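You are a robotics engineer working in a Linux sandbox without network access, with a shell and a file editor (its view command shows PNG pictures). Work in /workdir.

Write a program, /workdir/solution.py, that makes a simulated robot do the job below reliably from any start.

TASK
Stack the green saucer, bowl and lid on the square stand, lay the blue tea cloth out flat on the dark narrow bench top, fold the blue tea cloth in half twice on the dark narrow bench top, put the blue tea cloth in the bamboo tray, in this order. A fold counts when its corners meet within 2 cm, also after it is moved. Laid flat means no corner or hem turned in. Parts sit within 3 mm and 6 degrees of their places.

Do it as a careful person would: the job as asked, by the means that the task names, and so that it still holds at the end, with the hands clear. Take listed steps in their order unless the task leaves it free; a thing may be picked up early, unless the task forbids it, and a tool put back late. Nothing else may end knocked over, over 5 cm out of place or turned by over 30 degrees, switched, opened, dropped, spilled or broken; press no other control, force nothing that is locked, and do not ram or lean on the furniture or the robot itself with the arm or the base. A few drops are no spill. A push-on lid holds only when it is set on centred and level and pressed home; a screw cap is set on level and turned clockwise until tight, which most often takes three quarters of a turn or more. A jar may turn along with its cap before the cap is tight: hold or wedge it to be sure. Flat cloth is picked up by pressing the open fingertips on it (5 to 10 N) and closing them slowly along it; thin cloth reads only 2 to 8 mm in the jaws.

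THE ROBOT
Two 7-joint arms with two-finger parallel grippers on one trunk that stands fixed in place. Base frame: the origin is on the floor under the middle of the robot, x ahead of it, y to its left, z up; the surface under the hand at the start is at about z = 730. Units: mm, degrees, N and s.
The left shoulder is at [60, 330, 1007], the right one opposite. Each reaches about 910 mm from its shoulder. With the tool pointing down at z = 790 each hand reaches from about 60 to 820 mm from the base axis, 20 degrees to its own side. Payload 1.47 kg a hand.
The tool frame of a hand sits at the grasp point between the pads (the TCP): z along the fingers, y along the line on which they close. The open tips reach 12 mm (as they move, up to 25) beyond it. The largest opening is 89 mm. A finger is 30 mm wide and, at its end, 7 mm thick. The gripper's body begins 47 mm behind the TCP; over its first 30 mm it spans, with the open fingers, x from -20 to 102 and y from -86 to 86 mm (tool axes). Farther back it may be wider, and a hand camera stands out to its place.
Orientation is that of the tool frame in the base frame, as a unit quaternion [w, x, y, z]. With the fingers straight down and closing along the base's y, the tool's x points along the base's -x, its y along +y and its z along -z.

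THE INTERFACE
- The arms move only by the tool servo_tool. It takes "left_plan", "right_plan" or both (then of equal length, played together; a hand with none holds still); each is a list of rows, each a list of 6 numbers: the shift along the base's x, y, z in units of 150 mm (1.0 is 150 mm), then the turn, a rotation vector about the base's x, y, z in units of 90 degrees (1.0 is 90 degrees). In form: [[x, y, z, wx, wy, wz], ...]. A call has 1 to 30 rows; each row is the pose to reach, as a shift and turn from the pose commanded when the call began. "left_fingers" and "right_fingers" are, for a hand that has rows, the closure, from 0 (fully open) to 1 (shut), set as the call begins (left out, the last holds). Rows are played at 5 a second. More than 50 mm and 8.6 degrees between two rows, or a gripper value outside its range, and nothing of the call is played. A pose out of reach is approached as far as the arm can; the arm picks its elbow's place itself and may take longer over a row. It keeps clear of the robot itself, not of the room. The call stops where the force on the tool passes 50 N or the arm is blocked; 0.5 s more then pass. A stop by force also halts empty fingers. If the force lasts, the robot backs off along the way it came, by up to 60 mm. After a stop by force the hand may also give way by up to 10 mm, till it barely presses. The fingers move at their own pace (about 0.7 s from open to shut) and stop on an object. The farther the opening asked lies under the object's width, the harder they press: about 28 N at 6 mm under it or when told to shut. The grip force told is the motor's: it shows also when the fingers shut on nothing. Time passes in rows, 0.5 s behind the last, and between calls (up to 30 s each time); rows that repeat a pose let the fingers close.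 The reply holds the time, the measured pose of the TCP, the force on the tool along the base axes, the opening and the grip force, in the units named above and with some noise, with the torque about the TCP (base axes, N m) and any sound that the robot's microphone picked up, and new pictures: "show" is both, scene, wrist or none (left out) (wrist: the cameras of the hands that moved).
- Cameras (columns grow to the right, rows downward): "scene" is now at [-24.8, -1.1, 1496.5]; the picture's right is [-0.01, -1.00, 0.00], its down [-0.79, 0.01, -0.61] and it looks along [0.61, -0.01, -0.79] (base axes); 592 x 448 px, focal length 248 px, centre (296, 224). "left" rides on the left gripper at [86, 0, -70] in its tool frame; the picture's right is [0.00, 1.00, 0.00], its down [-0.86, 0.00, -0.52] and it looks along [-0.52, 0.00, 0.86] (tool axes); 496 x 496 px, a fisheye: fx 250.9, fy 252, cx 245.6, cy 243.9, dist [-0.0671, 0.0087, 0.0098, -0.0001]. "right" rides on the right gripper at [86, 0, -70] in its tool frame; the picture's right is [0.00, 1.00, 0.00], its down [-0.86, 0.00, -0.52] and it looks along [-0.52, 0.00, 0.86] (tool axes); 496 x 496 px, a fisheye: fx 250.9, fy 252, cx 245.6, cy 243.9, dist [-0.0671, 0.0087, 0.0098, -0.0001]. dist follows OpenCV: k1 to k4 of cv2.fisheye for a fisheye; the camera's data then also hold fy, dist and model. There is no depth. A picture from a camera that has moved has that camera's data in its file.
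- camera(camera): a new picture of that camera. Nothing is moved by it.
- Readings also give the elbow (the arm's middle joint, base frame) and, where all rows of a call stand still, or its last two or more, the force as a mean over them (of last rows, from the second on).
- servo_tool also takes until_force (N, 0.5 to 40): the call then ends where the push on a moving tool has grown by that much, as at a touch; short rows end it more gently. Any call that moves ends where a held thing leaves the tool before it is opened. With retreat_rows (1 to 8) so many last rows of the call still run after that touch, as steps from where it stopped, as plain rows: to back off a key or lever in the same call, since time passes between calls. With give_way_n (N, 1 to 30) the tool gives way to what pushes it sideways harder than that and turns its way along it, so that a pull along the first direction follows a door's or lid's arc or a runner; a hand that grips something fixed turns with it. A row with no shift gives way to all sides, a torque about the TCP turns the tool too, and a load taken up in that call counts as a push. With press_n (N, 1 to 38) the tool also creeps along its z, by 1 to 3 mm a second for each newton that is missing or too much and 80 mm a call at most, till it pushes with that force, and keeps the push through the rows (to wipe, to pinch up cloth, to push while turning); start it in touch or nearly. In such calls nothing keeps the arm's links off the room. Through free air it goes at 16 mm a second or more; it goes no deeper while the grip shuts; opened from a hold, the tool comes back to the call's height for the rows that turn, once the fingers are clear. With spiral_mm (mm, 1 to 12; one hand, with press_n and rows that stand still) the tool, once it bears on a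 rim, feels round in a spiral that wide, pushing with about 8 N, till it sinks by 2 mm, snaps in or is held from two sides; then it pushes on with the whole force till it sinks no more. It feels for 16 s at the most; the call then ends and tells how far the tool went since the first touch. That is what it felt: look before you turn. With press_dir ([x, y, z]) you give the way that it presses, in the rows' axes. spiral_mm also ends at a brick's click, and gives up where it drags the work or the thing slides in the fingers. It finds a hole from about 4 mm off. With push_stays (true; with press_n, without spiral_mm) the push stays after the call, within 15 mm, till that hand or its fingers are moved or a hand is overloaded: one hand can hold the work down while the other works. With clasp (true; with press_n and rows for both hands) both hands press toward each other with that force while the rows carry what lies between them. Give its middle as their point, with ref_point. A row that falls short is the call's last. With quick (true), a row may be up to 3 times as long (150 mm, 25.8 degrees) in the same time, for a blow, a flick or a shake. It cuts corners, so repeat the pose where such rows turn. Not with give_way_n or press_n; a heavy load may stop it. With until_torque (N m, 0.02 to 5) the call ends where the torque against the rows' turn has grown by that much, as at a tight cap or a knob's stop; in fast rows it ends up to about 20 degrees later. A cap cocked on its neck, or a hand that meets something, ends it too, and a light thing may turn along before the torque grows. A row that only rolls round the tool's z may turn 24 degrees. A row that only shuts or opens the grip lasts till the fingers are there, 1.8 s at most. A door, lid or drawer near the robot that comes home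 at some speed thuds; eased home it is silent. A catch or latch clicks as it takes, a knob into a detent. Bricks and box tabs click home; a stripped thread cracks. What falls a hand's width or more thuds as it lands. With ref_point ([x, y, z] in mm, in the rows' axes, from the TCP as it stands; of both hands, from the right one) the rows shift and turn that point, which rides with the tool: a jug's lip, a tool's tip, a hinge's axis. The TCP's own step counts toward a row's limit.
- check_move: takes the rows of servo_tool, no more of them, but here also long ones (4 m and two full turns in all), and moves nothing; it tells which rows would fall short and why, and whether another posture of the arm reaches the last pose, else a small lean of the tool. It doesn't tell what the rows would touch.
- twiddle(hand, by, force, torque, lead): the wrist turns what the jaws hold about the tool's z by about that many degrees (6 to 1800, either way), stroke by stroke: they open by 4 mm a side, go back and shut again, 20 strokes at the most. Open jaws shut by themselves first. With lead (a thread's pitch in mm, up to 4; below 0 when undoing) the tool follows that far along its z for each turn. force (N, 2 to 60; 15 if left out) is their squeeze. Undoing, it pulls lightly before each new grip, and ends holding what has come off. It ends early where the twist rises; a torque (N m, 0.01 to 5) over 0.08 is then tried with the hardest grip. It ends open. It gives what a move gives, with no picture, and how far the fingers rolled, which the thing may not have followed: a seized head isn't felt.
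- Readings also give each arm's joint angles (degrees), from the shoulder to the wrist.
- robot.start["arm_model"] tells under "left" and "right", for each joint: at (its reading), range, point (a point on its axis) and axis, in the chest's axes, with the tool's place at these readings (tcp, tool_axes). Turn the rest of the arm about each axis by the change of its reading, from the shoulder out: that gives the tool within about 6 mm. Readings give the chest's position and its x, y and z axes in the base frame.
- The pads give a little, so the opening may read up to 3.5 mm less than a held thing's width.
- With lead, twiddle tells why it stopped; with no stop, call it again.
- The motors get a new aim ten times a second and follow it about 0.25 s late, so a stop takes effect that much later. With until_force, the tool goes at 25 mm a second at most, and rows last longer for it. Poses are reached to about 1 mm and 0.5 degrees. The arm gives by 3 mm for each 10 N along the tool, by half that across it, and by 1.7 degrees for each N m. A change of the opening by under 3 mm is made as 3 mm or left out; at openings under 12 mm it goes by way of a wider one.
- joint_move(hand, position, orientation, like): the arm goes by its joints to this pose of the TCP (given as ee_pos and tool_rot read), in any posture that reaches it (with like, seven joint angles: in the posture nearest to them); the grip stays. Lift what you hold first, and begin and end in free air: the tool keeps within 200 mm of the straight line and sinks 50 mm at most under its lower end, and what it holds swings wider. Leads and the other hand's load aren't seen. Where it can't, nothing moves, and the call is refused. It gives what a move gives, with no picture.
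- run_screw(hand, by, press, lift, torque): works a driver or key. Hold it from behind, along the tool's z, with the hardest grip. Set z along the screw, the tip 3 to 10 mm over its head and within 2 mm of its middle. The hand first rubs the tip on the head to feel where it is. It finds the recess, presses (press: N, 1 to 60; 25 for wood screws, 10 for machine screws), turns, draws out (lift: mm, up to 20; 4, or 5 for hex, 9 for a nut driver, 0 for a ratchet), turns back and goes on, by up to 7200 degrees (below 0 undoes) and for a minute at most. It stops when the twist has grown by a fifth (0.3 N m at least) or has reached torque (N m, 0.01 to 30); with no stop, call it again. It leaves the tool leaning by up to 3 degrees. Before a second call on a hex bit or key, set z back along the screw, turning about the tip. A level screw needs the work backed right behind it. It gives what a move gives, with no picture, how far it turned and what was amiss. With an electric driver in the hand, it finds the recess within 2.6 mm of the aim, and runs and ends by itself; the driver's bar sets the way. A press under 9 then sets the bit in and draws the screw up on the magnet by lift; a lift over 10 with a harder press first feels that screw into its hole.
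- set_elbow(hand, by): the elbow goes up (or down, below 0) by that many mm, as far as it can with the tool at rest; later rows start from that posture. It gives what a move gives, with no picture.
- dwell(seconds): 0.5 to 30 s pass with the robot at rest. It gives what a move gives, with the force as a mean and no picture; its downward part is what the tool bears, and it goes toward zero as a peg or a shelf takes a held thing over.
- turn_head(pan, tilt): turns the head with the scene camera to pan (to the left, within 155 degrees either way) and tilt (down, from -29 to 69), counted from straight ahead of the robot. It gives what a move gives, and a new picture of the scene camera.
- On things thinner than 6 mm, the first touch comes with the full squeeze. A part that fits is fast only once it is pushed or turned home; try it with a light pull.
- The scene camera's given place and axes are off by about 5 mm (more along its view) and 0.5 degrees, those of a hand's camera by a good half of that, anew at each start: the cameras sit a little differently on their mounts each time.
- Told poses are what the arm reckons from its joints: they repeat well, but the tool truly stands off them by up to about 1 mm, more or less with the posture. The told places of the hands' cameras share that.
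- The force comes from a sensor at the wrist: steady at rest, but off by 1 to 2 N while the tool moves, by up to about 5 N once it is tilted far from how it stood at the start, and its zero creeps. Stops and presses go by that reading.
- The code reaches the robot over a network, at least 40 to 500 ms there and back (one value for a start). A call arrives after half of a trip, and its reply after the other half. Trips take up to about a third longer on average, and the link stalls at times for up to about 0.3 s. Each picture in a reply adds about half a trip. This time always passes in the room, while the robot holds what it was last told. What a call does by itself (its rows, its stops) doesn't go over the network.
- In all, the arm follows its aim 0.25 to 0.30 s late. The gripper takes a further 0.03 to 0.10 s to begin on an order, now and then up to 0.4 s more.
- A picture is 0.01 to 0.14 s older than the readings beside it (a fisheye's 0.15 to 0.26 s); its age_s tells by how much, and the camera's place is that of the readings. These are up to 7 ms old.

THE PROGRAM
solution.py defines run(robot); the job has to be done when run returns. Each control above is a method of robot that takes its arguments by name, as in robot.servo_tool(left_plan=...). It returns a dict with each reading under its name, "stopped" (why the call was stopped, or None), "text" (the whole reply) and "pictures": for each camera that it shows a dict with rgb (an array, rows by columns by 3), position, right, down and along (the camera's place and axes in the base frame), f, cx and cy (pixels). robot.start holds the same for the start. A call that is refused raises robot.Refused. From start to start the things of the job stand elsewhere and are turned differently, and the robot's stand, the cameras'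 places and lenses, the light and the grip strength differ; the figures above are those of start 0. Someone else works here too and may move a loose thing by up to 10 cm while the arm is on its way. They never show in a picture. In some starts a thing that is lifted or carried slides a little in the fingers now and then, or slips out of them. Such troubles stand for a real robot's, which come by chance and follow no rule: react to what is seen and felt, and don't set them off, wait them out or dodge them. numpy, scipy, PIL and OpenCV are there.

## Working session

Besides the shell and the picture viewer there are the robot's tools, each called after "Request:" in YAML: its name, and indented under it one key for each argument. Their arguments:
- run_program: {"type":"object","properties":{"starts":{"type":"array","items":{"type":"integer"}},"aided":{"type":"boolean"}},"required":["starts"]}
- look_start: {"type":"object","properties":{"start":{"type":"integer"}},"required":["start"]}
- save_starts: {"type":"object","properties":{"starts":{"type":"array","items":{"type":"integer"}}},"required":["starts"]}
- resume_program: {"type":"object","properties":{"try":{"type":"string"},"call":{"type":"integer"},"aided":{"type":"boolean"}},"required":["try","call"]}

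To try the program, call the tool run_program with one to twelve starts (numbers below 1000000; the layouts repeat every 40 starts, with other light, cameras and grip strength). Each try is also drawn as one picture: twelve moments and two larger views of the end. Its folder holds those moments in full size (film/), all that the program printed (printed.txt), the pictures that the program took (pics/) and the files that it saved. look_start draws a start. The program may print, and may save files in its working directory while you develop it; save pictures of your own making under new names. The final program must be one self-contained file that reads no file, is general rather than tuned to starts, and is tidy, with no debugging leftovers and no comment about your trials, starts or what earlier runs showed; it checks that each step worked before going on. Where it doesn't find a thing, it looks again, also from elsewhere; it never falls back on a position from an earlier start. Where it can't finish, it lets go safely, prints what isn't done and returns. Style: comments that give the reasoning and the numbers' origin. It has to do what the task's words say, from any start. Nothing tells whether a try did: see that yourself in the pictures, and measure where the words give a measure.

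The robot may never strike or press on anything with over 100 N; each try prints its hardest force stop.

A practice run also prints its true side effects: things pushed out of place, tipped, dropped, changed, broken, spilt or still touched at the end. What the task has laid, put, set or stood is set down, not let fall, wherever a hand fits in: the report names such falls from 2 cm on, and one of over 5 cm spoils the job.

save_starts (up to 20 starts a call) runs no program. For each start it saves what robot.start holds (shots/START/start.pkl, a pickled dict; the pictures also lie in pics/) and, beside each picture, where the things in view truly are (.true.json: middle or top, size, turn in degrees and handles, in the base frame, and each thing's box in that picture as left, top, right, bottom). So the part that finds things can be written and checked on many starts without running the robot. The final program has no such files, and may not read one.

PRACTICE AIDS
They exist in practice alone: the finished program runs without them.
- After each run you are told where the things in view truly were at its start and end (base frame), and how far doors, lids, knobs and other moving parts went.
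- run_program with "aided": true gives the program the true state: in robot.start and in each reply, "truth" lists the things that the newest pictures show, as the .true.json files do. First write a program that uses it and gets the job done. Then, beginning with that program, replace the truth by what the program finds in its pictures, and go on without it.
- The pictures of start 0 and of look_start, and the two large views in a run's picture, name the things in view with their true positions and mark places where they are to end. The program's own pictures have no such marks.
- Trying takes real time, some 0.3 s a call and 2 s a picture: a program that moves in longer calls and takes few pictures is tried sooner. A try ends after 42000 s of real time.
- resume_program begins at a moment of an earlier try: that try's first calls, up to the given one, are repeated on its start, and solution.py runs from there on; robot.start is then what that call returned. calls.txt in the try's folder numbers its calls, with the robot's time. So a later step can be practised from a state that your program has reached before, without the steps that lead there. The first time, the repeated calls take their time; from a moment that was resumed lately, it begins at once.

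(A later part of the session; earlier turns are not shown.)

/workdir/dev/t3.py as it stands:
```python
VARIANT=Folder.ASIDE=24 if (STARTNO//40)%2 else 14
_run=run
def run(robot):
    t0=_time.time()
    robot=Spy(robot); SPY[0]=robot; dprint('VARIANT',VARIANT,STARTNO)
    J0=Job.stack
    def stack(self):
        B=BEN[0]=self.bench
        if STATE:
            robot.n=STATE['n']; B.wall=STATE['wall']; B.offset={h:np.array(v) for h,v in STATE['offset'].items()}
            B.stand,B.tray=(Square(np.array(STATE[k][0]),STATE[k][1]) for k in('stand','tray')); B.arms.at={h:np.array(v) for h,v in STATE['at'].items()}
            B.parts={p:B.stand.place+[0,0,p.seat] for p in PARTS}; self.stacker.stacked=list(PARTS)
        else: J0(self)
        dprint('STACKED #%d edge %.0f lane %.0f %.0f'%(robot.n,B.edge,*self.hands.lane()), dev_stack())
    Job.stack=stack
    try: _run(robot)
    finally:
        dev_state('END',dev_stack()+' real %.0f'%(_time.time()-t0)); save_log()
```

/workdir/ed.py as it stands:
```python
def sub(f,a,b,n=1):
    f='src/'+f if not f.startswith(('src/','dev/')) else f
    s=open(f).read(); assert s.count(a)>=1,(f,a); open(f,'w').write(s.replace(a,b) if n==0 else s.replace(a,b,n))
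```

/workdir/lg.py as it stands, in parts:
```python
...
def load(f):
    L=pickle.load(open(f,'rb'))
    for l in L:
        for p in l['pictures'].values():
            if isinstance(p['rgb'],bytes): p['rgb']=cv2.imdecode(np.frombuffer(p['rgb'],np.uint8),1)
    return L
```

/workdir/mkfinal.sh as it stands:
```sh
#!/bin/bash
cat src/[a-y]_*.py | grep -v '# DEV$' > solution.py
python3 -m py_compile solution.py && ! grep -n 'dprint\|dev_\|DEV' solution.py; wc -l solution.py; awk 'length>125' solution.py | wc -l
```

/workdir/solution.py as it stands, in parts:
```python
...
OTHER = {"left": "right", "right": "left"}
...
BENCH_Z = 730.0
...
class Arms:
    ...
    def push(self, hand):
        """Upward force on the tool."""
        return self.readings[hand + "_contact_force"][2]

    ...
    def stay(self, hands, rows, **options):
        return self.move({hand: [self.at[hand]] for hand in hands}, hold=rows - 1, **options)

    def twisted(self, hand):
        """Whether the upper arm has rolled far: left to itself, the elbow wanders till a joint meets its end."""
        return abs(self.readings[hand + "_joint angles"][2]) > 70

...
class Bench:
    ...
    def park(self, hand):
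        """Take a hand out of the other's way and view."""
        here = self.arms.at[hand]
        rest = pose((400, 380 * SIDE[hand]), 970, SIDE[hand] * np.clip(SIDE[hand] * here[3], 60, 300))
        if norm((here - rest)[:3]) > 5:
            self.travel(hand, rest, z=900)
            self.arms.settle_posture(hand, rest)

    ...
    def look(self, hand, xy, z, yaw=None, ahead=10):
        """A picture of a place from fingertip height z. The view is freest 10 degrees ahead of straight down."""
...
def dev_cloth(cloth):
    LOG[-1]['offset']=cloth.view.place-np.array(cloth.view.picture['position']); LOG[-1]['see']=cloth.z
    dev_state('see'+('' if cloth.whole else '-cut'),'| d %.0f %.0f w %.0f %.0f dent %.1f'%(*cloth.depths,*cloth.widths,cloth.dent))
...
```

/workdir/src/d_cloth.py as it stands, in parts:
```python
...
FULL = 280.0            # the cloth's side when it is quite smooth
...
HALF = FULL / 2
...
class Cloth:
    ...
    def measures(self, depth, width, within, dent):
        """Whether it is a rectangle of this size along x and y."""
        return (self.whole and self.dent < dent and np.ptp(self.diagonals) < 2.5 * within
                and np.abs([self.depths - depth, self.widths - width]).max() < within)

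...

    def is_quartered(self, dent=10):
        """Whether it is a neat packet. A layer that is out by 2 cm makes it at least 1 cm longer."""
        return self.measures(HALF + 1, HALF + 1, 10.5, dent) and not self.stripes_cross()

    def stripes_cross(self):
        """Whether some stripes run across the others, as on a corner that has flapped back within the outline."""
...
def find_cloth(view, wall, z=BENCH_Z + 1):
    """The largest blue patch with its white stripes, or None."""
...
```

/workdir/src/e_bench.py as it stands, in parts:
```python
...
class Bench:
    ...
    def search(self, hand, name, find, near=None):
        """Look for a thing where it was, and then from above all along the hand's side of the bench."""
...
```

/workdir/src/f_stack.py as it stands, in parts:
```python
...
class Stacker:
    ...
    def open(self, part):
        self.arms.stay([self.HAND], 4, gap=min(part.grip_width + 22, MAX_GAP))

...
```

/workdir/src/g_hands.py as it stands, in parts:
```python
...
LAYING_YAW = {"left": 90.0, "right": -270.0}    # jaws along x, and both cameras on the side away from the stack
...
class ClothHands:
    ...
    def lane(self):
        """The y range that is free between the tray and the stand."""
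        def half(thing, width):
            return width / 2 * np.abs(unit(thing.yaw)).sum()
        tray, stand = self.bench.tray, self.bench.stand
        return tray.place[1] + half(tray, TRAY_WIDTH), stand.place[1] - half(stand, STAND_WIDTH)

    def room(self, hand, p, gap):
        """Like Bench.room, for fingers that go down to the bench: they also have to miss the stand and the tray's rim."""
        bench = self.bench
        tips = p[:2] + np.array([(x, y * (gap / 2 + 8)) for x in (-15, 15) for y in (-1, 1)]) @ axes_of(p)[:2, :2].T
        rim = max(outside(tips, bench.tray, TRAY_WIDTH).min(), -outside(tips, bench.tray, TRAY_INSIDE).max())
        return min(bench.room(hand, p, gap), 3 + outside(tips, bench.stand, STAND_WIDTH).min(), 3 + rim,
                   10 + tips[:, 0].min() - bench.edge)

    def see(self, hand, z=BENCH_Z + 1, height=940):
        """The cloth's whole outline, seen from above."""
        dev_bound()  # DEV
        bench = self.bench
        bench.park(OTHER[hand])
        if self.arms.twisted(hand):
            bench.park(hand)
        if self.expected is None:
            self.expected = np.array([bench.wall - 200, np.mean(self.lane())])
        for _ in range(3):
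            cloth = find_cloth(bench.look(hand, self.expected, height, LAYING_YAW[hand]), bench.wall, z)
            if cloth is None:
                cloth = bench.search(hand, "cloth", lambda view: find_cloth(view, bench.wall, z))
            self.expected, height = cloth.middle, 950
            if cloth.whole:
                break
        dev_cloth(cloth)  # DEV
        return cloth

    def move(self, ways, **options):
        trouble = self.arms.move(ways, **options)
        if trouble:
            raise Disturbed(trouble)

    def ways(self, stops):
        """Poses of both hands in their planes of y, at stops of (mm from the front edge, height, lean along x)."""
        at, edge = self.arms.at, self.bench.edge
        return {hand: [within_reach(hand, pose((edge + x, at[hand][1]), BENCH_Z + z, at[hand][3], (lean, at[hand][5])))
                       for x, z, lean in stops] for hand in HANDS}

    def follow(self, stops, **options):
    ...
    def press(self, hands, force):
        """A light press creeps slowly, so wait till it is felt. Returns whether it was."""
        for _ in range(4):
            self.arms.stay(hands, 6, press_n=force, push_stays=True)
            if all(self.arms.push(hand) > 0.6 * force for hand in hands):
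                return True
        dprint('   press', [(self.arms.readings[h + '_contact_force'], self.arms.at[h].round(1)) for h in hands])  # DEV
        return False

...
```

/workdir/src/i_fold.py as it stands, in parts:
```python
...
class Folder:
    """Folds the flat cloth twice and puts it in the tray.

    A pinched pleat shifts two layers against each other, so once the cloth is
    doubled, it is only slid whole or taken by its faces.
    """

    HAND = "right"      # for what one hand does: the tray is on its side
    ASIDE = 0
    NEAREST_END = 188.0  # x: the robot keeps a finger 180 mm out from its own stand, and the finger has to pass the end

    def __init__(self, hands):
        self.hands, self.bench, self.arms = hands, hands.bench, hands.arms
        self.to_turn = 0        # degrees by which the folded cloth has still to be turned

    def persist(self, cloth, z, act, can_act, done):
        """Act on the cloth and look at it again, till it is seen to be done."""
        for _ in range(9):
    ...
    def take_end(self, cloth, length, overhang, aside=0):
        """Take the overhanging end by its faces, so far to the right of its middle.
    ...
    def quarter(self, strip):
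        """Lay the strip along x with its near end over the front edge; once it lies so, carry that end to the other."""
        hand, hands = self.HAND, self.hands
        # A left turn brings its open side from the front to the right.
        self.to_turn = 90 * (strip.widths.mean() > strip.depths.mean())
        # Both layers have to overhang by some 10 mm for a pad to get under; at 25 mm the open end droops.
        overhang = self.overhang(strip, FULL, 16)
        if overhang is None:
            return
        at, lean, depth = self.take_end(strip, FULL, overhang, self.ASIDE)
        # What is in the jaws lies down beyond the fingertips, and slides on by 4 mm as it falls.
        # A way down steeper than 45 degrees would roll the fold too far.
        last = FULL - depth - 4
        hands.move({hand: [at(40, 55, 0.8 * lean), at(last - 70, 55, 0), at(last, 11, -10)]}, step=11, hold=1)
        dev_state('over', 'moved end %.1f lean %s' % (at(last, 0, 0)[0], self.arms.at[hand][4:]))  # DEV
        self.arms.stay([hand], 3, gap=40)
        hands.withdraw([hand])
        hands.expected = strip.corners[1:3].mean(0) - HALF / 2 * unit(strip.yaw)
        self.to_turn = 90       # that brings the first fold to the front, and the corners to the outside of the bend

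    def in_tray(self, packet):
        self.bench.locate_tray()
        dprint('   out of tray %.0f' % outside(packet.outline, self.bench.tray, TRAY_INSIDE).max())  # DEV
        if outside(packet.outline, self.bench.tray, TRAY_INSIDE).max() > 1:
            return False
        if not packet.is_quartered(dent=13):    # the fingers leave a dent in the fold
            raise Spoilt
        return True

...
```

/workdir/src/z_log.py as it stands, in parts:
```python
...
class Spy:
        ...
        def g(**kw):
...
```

View /workdir/v/a.png

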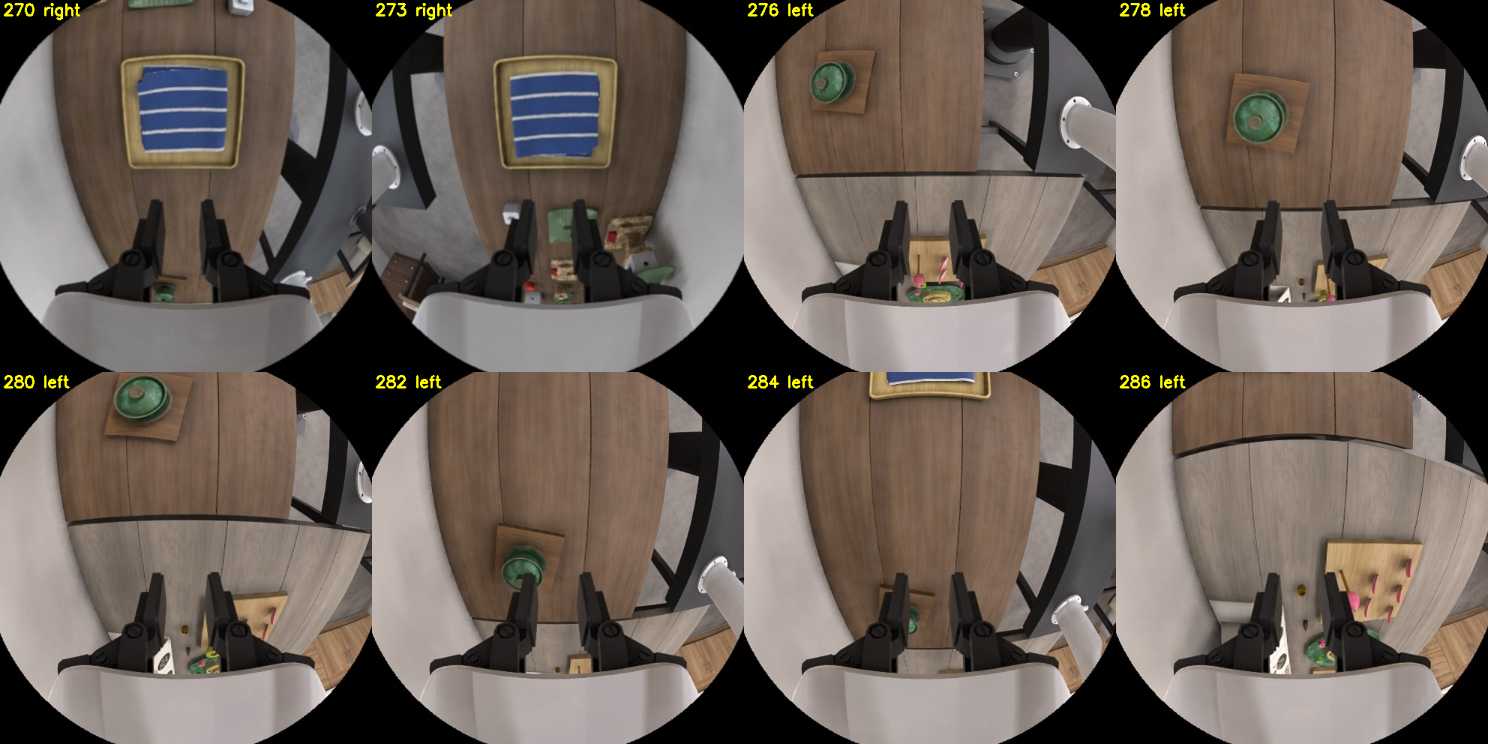

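```bash
cd /workdir && cat src/a_core.py
```

```text
"""Stack a tea set, then spread, fold and put away a tea cloth.

Lengths are in mm, angles in degrees and forces in N, all in the base frame.
"""
from itertools import product
from typing import NamedTuple

import cv2
import numpy as np
from scipy import ndimage
from scipy.optimize import minimize
from scipy.spatial.transform import Rotation

HANDS = ("left", "right")
OTHER = {"left": "right", "right": "left"}
SIDE = {"left": 1, "right": -1}
SHOULDER = {"left": np.array([60.0, 330.0]), "right": np.array([60.0, -330.0])}
BENCH_Z = 730.0
BENCH_DEPTH = 447.0         # from the front edge to the wall behind
MAX_GAP = 89.0
TIP = 25.0                  # nearly shut fingertips end this far beyond the TCP
CAMERA = (86.0, 0.0, -70.0)  # in the tool frame
UPRIGHT_REACH = 700.0       # from the shoulder with the tool upright: 649 of arm + 76 of wrist, less a reserve
WRIST_HEIGHT = 272.0        # from the fingertips back to the wrist's bend


class Failed(Exception):
    """A step could not be done; the message says which and why."""


def unit(angle):
    """Level unit vector at this bearing."""
    return np.array([np.cos(np.radians(angle)), np.sin(np.radians(angle))])


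def bearing(vector):
    return float(np.degrees(np.arctan2(vector[1], vector[0])))


def wrap(angle, period=360.0):
    return (angle + period / 2) % period - period / 2


def norm(vector):
    return np.linalg.norm(vector, axis=-1)


# ---------------------------------------------------------------- moving the arms

def pose(xy, z, yaw, lean=(0.0, 0.0)):
    """A hand's pose: the point between the fingertips, the yaw and the lean.

    At yaw 0 the jaws close along y and the camera is on the robot's side. Yaw
    is not wrapped, so a move turns the way that the last joint allows. Lean is
    a level vector: where the fingers point, and by how many degrees.
    """
    return np.array([xy[0], xy[1], z, yaw, lean[0], lean[1]], float)


def raised(p, by):
    return p + [0, 0, by, 0, 0, 0]


def axes_of(p):
    """The tool's axes, as columns, at this pose."""
    turn = Rotation.from_rotvec([p[5], -p[4], 0], degrees=True) * Rotation.from_euler("z", p[3], degrees=True)
    return turn.as_matrix() @ np.diag([-1.0, 1.0, -1.0])


def tcp_of(p):
    return p[:3] - TIP * axes_of(p)[:, 2]


def yaw_range(hand, xy):
    """Yaws that the last joint allows: all but those that point the camera at the shoulder."""
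    out = bearing(np.asarray(xy) - SHOULDER[hand])
    return (out + 12, out + 348) if hand == "left" else (out - 348, out - 12)


def least_lean(hand, xy, z):
    """The way out from the shoulder, and the least lean that way (below 0: inward) at which a point is reached."""
    out = np.asarray(xy) - SHOULDER[hand]
    # A raised wrist leaves less of the arm's 649 mm for the level reach.
    lost = 649 - np.sqrt(max(649 ** 2 - (z + WRIST_HEIGHT - 1007) ** 2, 0))
    missing = norm(out) + lost - UPRIGHT_REACH
    return out / norm(out), np.degrees(np.arcsin(np.clip(missing / (WRIST_HEIGHT - 25 * np.sign(missing)), -1, 0.6)))


def lean_to_reach(hand, xy, z=BENCH_Z):
    out, least = least_lean(hand, xy, z)
    return out * max(least, 0)


def within_reach(hand, p):
    """The pose, leaned outward as much more as it takes to reach it."""
    out, least = least_lean(hand, p[:2], p[2])
    return pose(p, p[2], p[3], p[4:] + out * max(least - p[4:] @ out, 0))


def short_by(gap):
    """How much less far than TIP the fingertips reach at an opening: they swing out on an arc."""
    return 13 * (gap / MAX_GAP) ** 3


def balls(hand, p, gap):
    """Middles and radii of balls that enclose a hand and its forearm. The elbow stays above the shoulder."""
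    own = np.array([(0, -gap / 2, 5, 25), (0, gap / 2, 5, 25), (0, -20 - gap / 3, -45, 35), (0, 20 + gap / 3, -45, 35),
                    (45, 0, -75, 40), (85, 0, -80, 38), (0, 0, -100, 50), (0, 0, -150, 50), (0, 0, -200, 50), (0, 0, -247, 50)])
    middles = tcp_of(p) + own[:, :3] @ axes_of(p).T
    forearm = np.linspace(middles[-1], (100, 270 * SIDE[hand], 1290), 8)[1:5]
    return np.vstack([middles, forearm]), np.append(own[:, 3], [60] * len(forearm))


def apart(poses, gaps):
    """The distance between the two arms at these poses and openings."""
    (left, left_radii), (right, right_radii) = (balls(hand, poses[hand], gaps[hand]) for hand in HANDS)
    return (norm(left[:, None] - right) - left_radii[:, None] - right_radii).min()


class Arms:
    """Moves the hands through lists of poses and keeps the newest readings."""

    def __init__(self, robot):
        self.robot = robot
        self.readings = dict(robot.start)
        self.at = {}
        for hand in HANDS:
            # The last joint's sign tells at which end of its range the hand starts.
            wound = self.readings[hand + "_joint angles"][6] > 0
            self.at[hand] = pose((0, 0), 0, 360.0 * SIDE[hand] * wound)
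            self.sync(hand)

    def gap(self, hand):
        return self.readings[hand + "_finger_gap"]

    def push(self, hand):
        """Upward force on the tool."""
        return self.readings[hand + "_contact_force"][2]

    def axes(self, hand):
        w, x, y, z = self.readings[hand + "_tool_rot"]
        return Rotation.from_quat([x, y, z, w]).as_matrix()

    def measured(self, hand):
        axes = self.axes(hand)
        level = axes[:2, 2]
        lean = level / max(norm(level), 1e-9) * np.degrees(np.arccos(np.clip(-axes[2, 2], -1, 1)))
        upright = Rotation.from_rotvec([lean[1], -lean[0], 0], degrees=True).inv().as_matrix() @ axes
        yaw = self.at[hand][3] + wrap(bearing(-upright[:2, 0]) - self.at[hand][3])
        tip = np.array(self.readings[hand + "_ee_pos"]) + TIP * axes[:, 2]
        return pose(tip, tip[2], yaw, lean)

    def sync(self, hand):
        self.at[hand] = self.measured(hand)

    def _rows(self, ways, step):
        """Cut the ways into rows within the limits of 50 mm and 8.6 degrees, the hands in step."""
        rows = {hand: [] for hand in ways}
        last = {hand: self.at[hand] for hand in ways}
        for targets in zip(*ways.values()):
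            count = 1
            for hand, target in zip(ways, targets):
                change = target - last[hand]
                turn = abs(change[3]) + norm(change[4:])
                count = max(count, np.ceil(norm(change[:3]) / step), np.ceil(turn / 8.2))
            for hand, target in zip(ways, targets):
                rows[hand] += list(np.linspace(last[hand], target, int(count) + 1)[1:])
                last[hand] = target
        return rows

    def _plan(self, hand, rows):
        origin, axes = tcp_of(self.at[hand]), axes_of(self.at[hand])
        return [[*((tcp_of(p) - origin) / 150).tolist(),
                 *(Rotation.from_matrix(axes_of(p) @ axes.T).as_rotvec(degrees=True) / 90).tolist()] for p in rows]

    def _would_meet(self, rows):
        """Whether the rows bring the arms too near. The robot's own check lets a hand run into the other arm."""
        gaps = {hand: self.gap(hand) for hand in HANDS}
        least = min(15, apart(self.at, gaps) - 3)
        return any(apart({**self.at, **dict(zip(rows, poses))}, gaps) < least for poses in zip(*rows.values()))

    def reaches(self, ways, step=25):
        """Whether the robot finds these ways free of its own body, from the posture that the arms are in."""
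        return all(self.robot.check_move(**{hand + "_plan": self._plan(hand, rows[:30])})["text"] == "every row is in reach"
                   for hand, rows in self._rows(ways, step).items())

    def move(self, ways, step=40.0, gap=None, hold=0, **options):
        """Play {hand: [poses]} at `step` mm a row. Returns why it ended early, or None."""
        rows = self._rows(ways, step)
        if self._would_meet(rows):
            return "the arms would meet"
        rows = {hand: r + r[-1:] * hold for hand, r in rows.items()}
        while any(rows.values()):
            # A rotation vector can't tell a turn of over half a circle, so long turns take more calls.
            count = min(sum(abs(p[3] - self.at[hand][3]) < 150 for p in r[:30]) for hand, r in rows.items())
            call = dict(options)
            for hand in rows:
                call[hand + "_plan"] = self._plan(hand, rows[hand][:count])
                if gap is not None:
                    call[hand + "_fingers"] = float(np.clip(1 - gap / MAX_GAP, 0, 1))
            reply = self.robot.servo_tool(**call)
            self.readings.update(reply)
            gap = None
            trouble = reply["stopped"] or ("out of reach" if "out of reach" in reply["text"] else None)
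            for hand in rows:
                self.at[hand], rows[hand] = rows[hand][count - 1], rows[hand][count:]
                if trouble or "press_n" in options:
                    self.sync(hand)
            if trouble:
                return trouble
        return None

    def go(self, hand, *poses, **options):
        return self.move({hand: list(poses)}, **options)

    def stay(self, hands, rows, **options):
        return self.move({hand: [self.at[hand]] for hand in hands}, hold=rows - 1, **options)

    def twisted(self, hand):
        """Whether the upper arm has rolled far: left to itself, the elbow wanders till a joint meets its end."""
        return abs(self.readings[hand + "_joint angles"][2]) > 70

    def settle_posture(self, hand, target):
        """Go to a pose by the joints, with the elbow up and the wrist unflipped: from there the whole bench is reached."""
        like = [20, -20, -20, 120, -10, 75, float(SIDE[hand] * target[3] - 180)]
        x, y, z, w = Rotation.from_matrix(axes_of(target)).as_quat()
        # The robot's search for a way may fail by chance. If it keeps failing, the arm works on as it is.
        for p in (raised(target, rise) for rise in (0, 2, 30, 60)):
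            try:
                self.readings.update(self.robot.joint_move(
                    hand=hand, position=tcp_of(p).tolist(), orientation=[w, x, y, z], like=like))
            except self.robot.Refused:
                dprint('   refused')  # DEV
                continue
            self.at[hand] = p
            self.sync(hand)
            return
```

```bash
cd /workdir && python3 - <<'E'
import pickle,numpy as np,glob
for d in ['086_start335','085_start291','085_start240','086_start321','086_start322','086_start364']:
    L=pickle.load(open('runs/%s/log.pkl'%d,'rb'))
    for h in ('left','right'):
        print(d,h,' '.join('%d:%.1f'%(l['n'],l['state'][h+'_contact_force'][2]) for l in L[::max(len(L)//14,1)]))
E
grep -h -A1 '  take' runs/08[0-6]_*/dev.txt | grep -v '^--' | paste - - | python3 -c "
import sys,re,numpy as np
R=[]
for l in sys.stdin:
    P=re.findall(r'\[([^\]]*)\]',l); g=re.search(r'pinched gap (\S+) (\S+)',l)
    if not g: continue
    for i,s in enumerate((1,-1)):
        p=np.array(P[i].split(),float); r=np.hypot(p[0]-60,p[1]-330*s); un=np.array([-np.sin(np.radians(p[2])),np.cos(np.radians(p[2]))])@p[3:]
        R.append((r,abs(un),np.hypot(*p[3:]),float(g[i+1])<0.85,p[0],p[1]*s,p[2]*s))
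R=np.array(R); print(len(R))
for lo,hi in((0,400),(400,550),(550,650),(650,700),(700,730),(730,900)):
    m=(R[:,0]>=lo)&(R[:,0]<hi); print(lo,hi,m.sum(),R[m,3].sum())
np.set_printoptions(suppress=True,precision=0); print(R[R[:,3]>0]); print(R[(R[:,3]==0)&(R[:,0]>690)])
"
```

```text
086_start335 left 4:0.0 16:0.0 28:0.1 44:0.0 61:0.1 77:0.1 94:-0.3 157:-0.3 213:-0.2 250:-0.3 280:-0.4 325:-0.4 352:-0.1 376:-0.1 407:-0.2 441:-0.4
086_start335 right 4:0.0 16:0.0 28:0.1 44:-0.2 61:-0.1 77:-0.1 94:0.0 157:0.1 213:0.0 250:0.2 280:0.2 325:-0.1 352:-0.1 376:-0.5 407:-0.2 441:2.1
085_start291 left 4:-0.3 12:-0.2 24:-0.3 33:-0.7 46:0.0 61:-0.1 76:-0.1 130:-0.4 173:-0.3 188:-0.3 211:-0.4 242:-0.4 257:-0.4 286:-0.7 302:-0.7
085_start291 right 4:-0.3 12:-0.1 24:0.2 33:0.0 46:0.4 61:-0.4 76:-0.1 130:-0.2 173:0.2 188:-0.1 211:-0.1 242:-0.7 257:-0.4 286:2.1 302:-0.3
085_start240 left 4:0.0 18:-0.1 33:-0.6 57:0.3 76:0.1 158:0.1 187:0.2 224:0.1 251:0.1 306:0.4 386:0.3 417:-0.2 457:0.4 481:-0.1 519:0.1
085_start240 right 4:-0.1 18:-0.1 33:0.1 57:0.2 76:0.2 158:0.3 187:0.3 224:0.2 251:0.1 306:0.2 386:0.0 417:-0.1 457:-0.3 481:-0.2 519:-0.1
086_start321 left 4:-0.2 12:-0.3 24:-0.3 33:-0.9 46:-0.2 61:-0.1 78:-0.5 135:0.4 163:0.3 187:0.1 205:0.4 229:0.5 267:0.4 283:0.4 318:0.6 333:0.9
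086_start321 right 4:0.3 12:0.1 24:-0.2 33:0.1 46:-0.2 61:0.0 78:0.2 135:0.1 163:0.0 187:0.2 205:0.0 229:0.1 267:0.1 283:-0.1 318:0.5 333:-0.3
086_start322 left 4:-0.3 11:-0.3 18:-0.1 26:-0.2 34:-0.1 40:0.0 52:0.1 60:-0.9 71:0.1 84:-0.2 105:0.1 139:0.0 147:0.1 168:0.0 194:0.1 206:0.0 218:0.1 244:0.1 255:0.0
086_start322 right 4:0.2 11:0.1 18:0.1 26:0.1 34:0.2 40:0.2 52:0.1 60:-0.1 71:0.2 84:0.0 105:0.0 139:0.0 147:0.0 168:0.0 194:0.2 206:0.1 218:0.1 244:-0.1 255:0.2
086_start364 left 4:-0.3 11:0.0 18:0.1 27:-0.1 35:-0.5 46:0.0 59:-0.1 65:-0.1 78:-0.2 123:-0.3 150:-0.4 169:-0.5 199:-0.4 212:-0.5 224:-0.3 249:-0.4 262:-0.4
086_start364 right 4:-0.1 11:-0.2 18:-0.1 27:-0.2 35:-0.3 46:-0.1 59:-0.2 65:-0.1 78:-0.3 123:-0.1 150:0.0 169:0.3 199:0.0 212:-0.1 224:0.1 249:1.6 262:0.1
270
0 400 26 0.0
400 550 112 2.0
550 650 73 3.0
650 700 26 0.0
700 730 17 4.0
730 900 16 3.0
[[718.   0.   6.   1. 742. 105. 105.]
 [555.   0.   6.   1. 572. 117. 286.]
 [722.   0.   6.   1. 692. -19. 161.]
 [444.   0.   0.   1. 419.  69. 307.]
 [549.   0.   6.   1. 494.  -6. 179.]
 [631.   0.   0.   1. 639.  79. 192.]
 [628.   0.   0.   1. 636.  79. 191.]
 [740.   3.   9.   1. 673. -84. 177.]
 [739.   2.   9.   1. 668. -90. 176.]
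 [709.   1.   2.   1. 654. -57. 185.]
 [708.   1.   2.   1. 651. -60. 184.]
 [731.   1.   8.   1. 672. -70. 181.]]
[[ 723.    0.    6.    0.  679.  -44.  180.]
 [ 713.    0.    6.    0.  738.  109.  282.]
 [ 727.    0.   11.    0.  750.  100.  106.]
 [ 710.    0.    6.    0.  733.  105.  288.]
 [ 714.    1.    6.    0.  742.  117.   94.]
 [ 728.    1.    7.    0.  670.  -68.  183.]
 [ 720.    1.    7.    0.  648.  -85.  204.]
 [ 731.    1.    8.    0.  675.  -65.  175.]
 [ 753.    1.   13.    0.  672. -109.  170.]
 [ 751.    1.   13.    0.  675. -101.  172.]
 [ 751.    1.   13.    0.  699.  -64.  177.]
 [ 693.    0.    0.    0.  644.  -43.  182.]
 [ 750.    2.   13.    0.  677.  -96.  183.]
 [ 719.    1.    7.    0.  743.  104.  106.]
 [ 715.    1.    6.    0.  739.  107.  283.]
 [ 707.    0.    1.    0.  678.  -13.  150.]
 [ 696.    0.    0.    0.  650.  -40.  261.]
 [ 751.    1.   12.    0.  696.  -70.  171.]
 [ 733.    0.   11.    0.  684.  -54.  184.]
 [ 747.    0.   11.    0.  686.  -77.  166.]
 [ 739.    0.   11.    0.  675.  -79.  186.]
 [ 725.    0.    7.    0.  676.  -52.  180.]
 [ 742.    0.   12.    0.  675.  -86.  181.]
 [ 743.    2.   10.    0.  671.  -92.  165.]
 [ 741.    1.   10.    0.  695.  -52.  161.]
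 [ 705.    1.    1.    0.  658.  -44.  218.]
 [ 705.    1.    1.    0.  644.  -65.  176.]
 [ 738.    2.    9.    0.  678.  -74.  173.]]
```

```bash
cd /workdir && python3 - <<'E'
from ed import sub
sub('src/g_hands.py','''        bench = self.bench
        bench.park(OTHER[hand])
        if self.arms.twisted(hand):
            bench.park(hand)
        if self.expected is None:
            self.expected = np.array([bench.wall - 200, np.mean(self.lane())])
        for _ in range(3):
            cloth = find_cloth(bench.look(hand, self.expected, height, LAYING_YAW[hand]), bench.wall, z)
            if cloth is None:
                cloth = bench.search(hand, "cloth", lambda view: find_cloth(view, bench.wall, z))
            self.expected, height = cloth.middle, 950
''','''        bench = self.bench
        if self.expected is None:
            self.expected = np.array([bench.wall - 200, np.mean(self.lane())])
        for height in (940, 950, 950):
            if self.expected[1] < self.lane()[0]:
                hand = "right"      # over the tray, the left hand would come too near to the parked right one
            bench.park(OTHER[hand])
            if self.arms.twisted(hand):
                bench.park(hand)
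            cloth = find_cloth(bench.look(hand, self.expected, height, LAYING_YAW[hand]), bench.wall, z)
            if cloth is None:
                cloth = self.search(hand, z)
            self.expected = cloth.middle
''')
sub('src/g_hands.py','def see(self, hand, z=BENCH_Z + 1, height=940):','def see(self, hand, z=BENCH_Z + 1):')
sub('src/g_hands.py','''        dev_cloth(cloth)  # DEV
        return cloth
''','''        dev_cloth(cloth)  # DEV
        return cloth

    def search(self, hand, z):
        """Look for the cloth all along one hand's side of the bench, and then along the other's."""
        def find(view):
            return find_cloth(view, self.bench.wall, z)

        try:
            return self.bench.search(hand, "cloth", find)
        except Failed:
            self.bench.park(hand)
            return self.bench.search(OTHER[hand], "cloth", find)
''')
sub('src/g_hands.py','''        for _ in range(4):
            self.arms.stay(hands, 6, press_n=force, push_stays=True)
            if all(self.arms.push(hand) > 0.6 * force for hand in hands):
''','''        for share in (0.6, 0.6, 0.6, 0.35):
            self.arms.stay(hands, 6, press_n=force, push_stays=True)
            if all(self.arms.push(hand) > share * force for hand in hands):
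''')
sub('src/d_cloth.py','''    def is_quartered(self, dent=10):
        """Whether it is a neat packet. A layer that is out by 2 cm makes it at least 1 cm longer."""
        return self.measures(HALF + 1, HALF + 1, 10.5, dent) and not self.stripes_cross()
''','''    def is_quartered(self, within=10):
        """Whether it is a neat packet. A fold that is out by 2 cm makes it 1 cm longer."""
        return self.measures(HALF + 1, HALF + 1, within, dent=within) and not self.stripes_cross()
''')
sub('src/i_fold.py','''        if not packet.is_quartered(dent=13):    # the fingers leave a dent in the fold
''','''        # The fingers leave a dent in the fold, and a layer that has slid shows in the outline by its whole shift.
        if not packet.is_quartered(within=13):
''')
sub('src/i_fold.py','''    ASIDE = 0
''','')
sub('src/i_fold.py','''        at, lean, depth = self.take_end(strip, FULL, overhang, self.ASIDE)
        # What is in the jaws lies down beyond the fingertips, and slides on by 4 mm as it falls.
''','''        # The loose corners flap sooner than the folded side, so hold it nearer to them.
        at, lean, depth = self.take_end(strip, FULL, overhang, aside=20)
        # What is in the jaws lies down beyond the fingertips, and slides on by 2 mm as it falls.
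''')
sub('src/i_fold.py','last = FULL - depth - 4','last = FULL - depth - 2')
t=open('dev/t3.py').read()
open('dev/t3.py','w').write("VARIANT=0\n"+t[t.index('_run=run'):])
E
grep -n 'see(' src/*.py; ./mkfinal.sh; cp solution.py cand_087.py
```

```text
src/g_hands.py:45:    def see(self, hand, z=BENCH_Z + 1):
src/h_spread.py:312:            cloth = self.hands.see("left")
src/i_fold.py:34:            cloth = self.hands.see(self.HAND, BENCH_Z + z)
1848 solution.py
9
```

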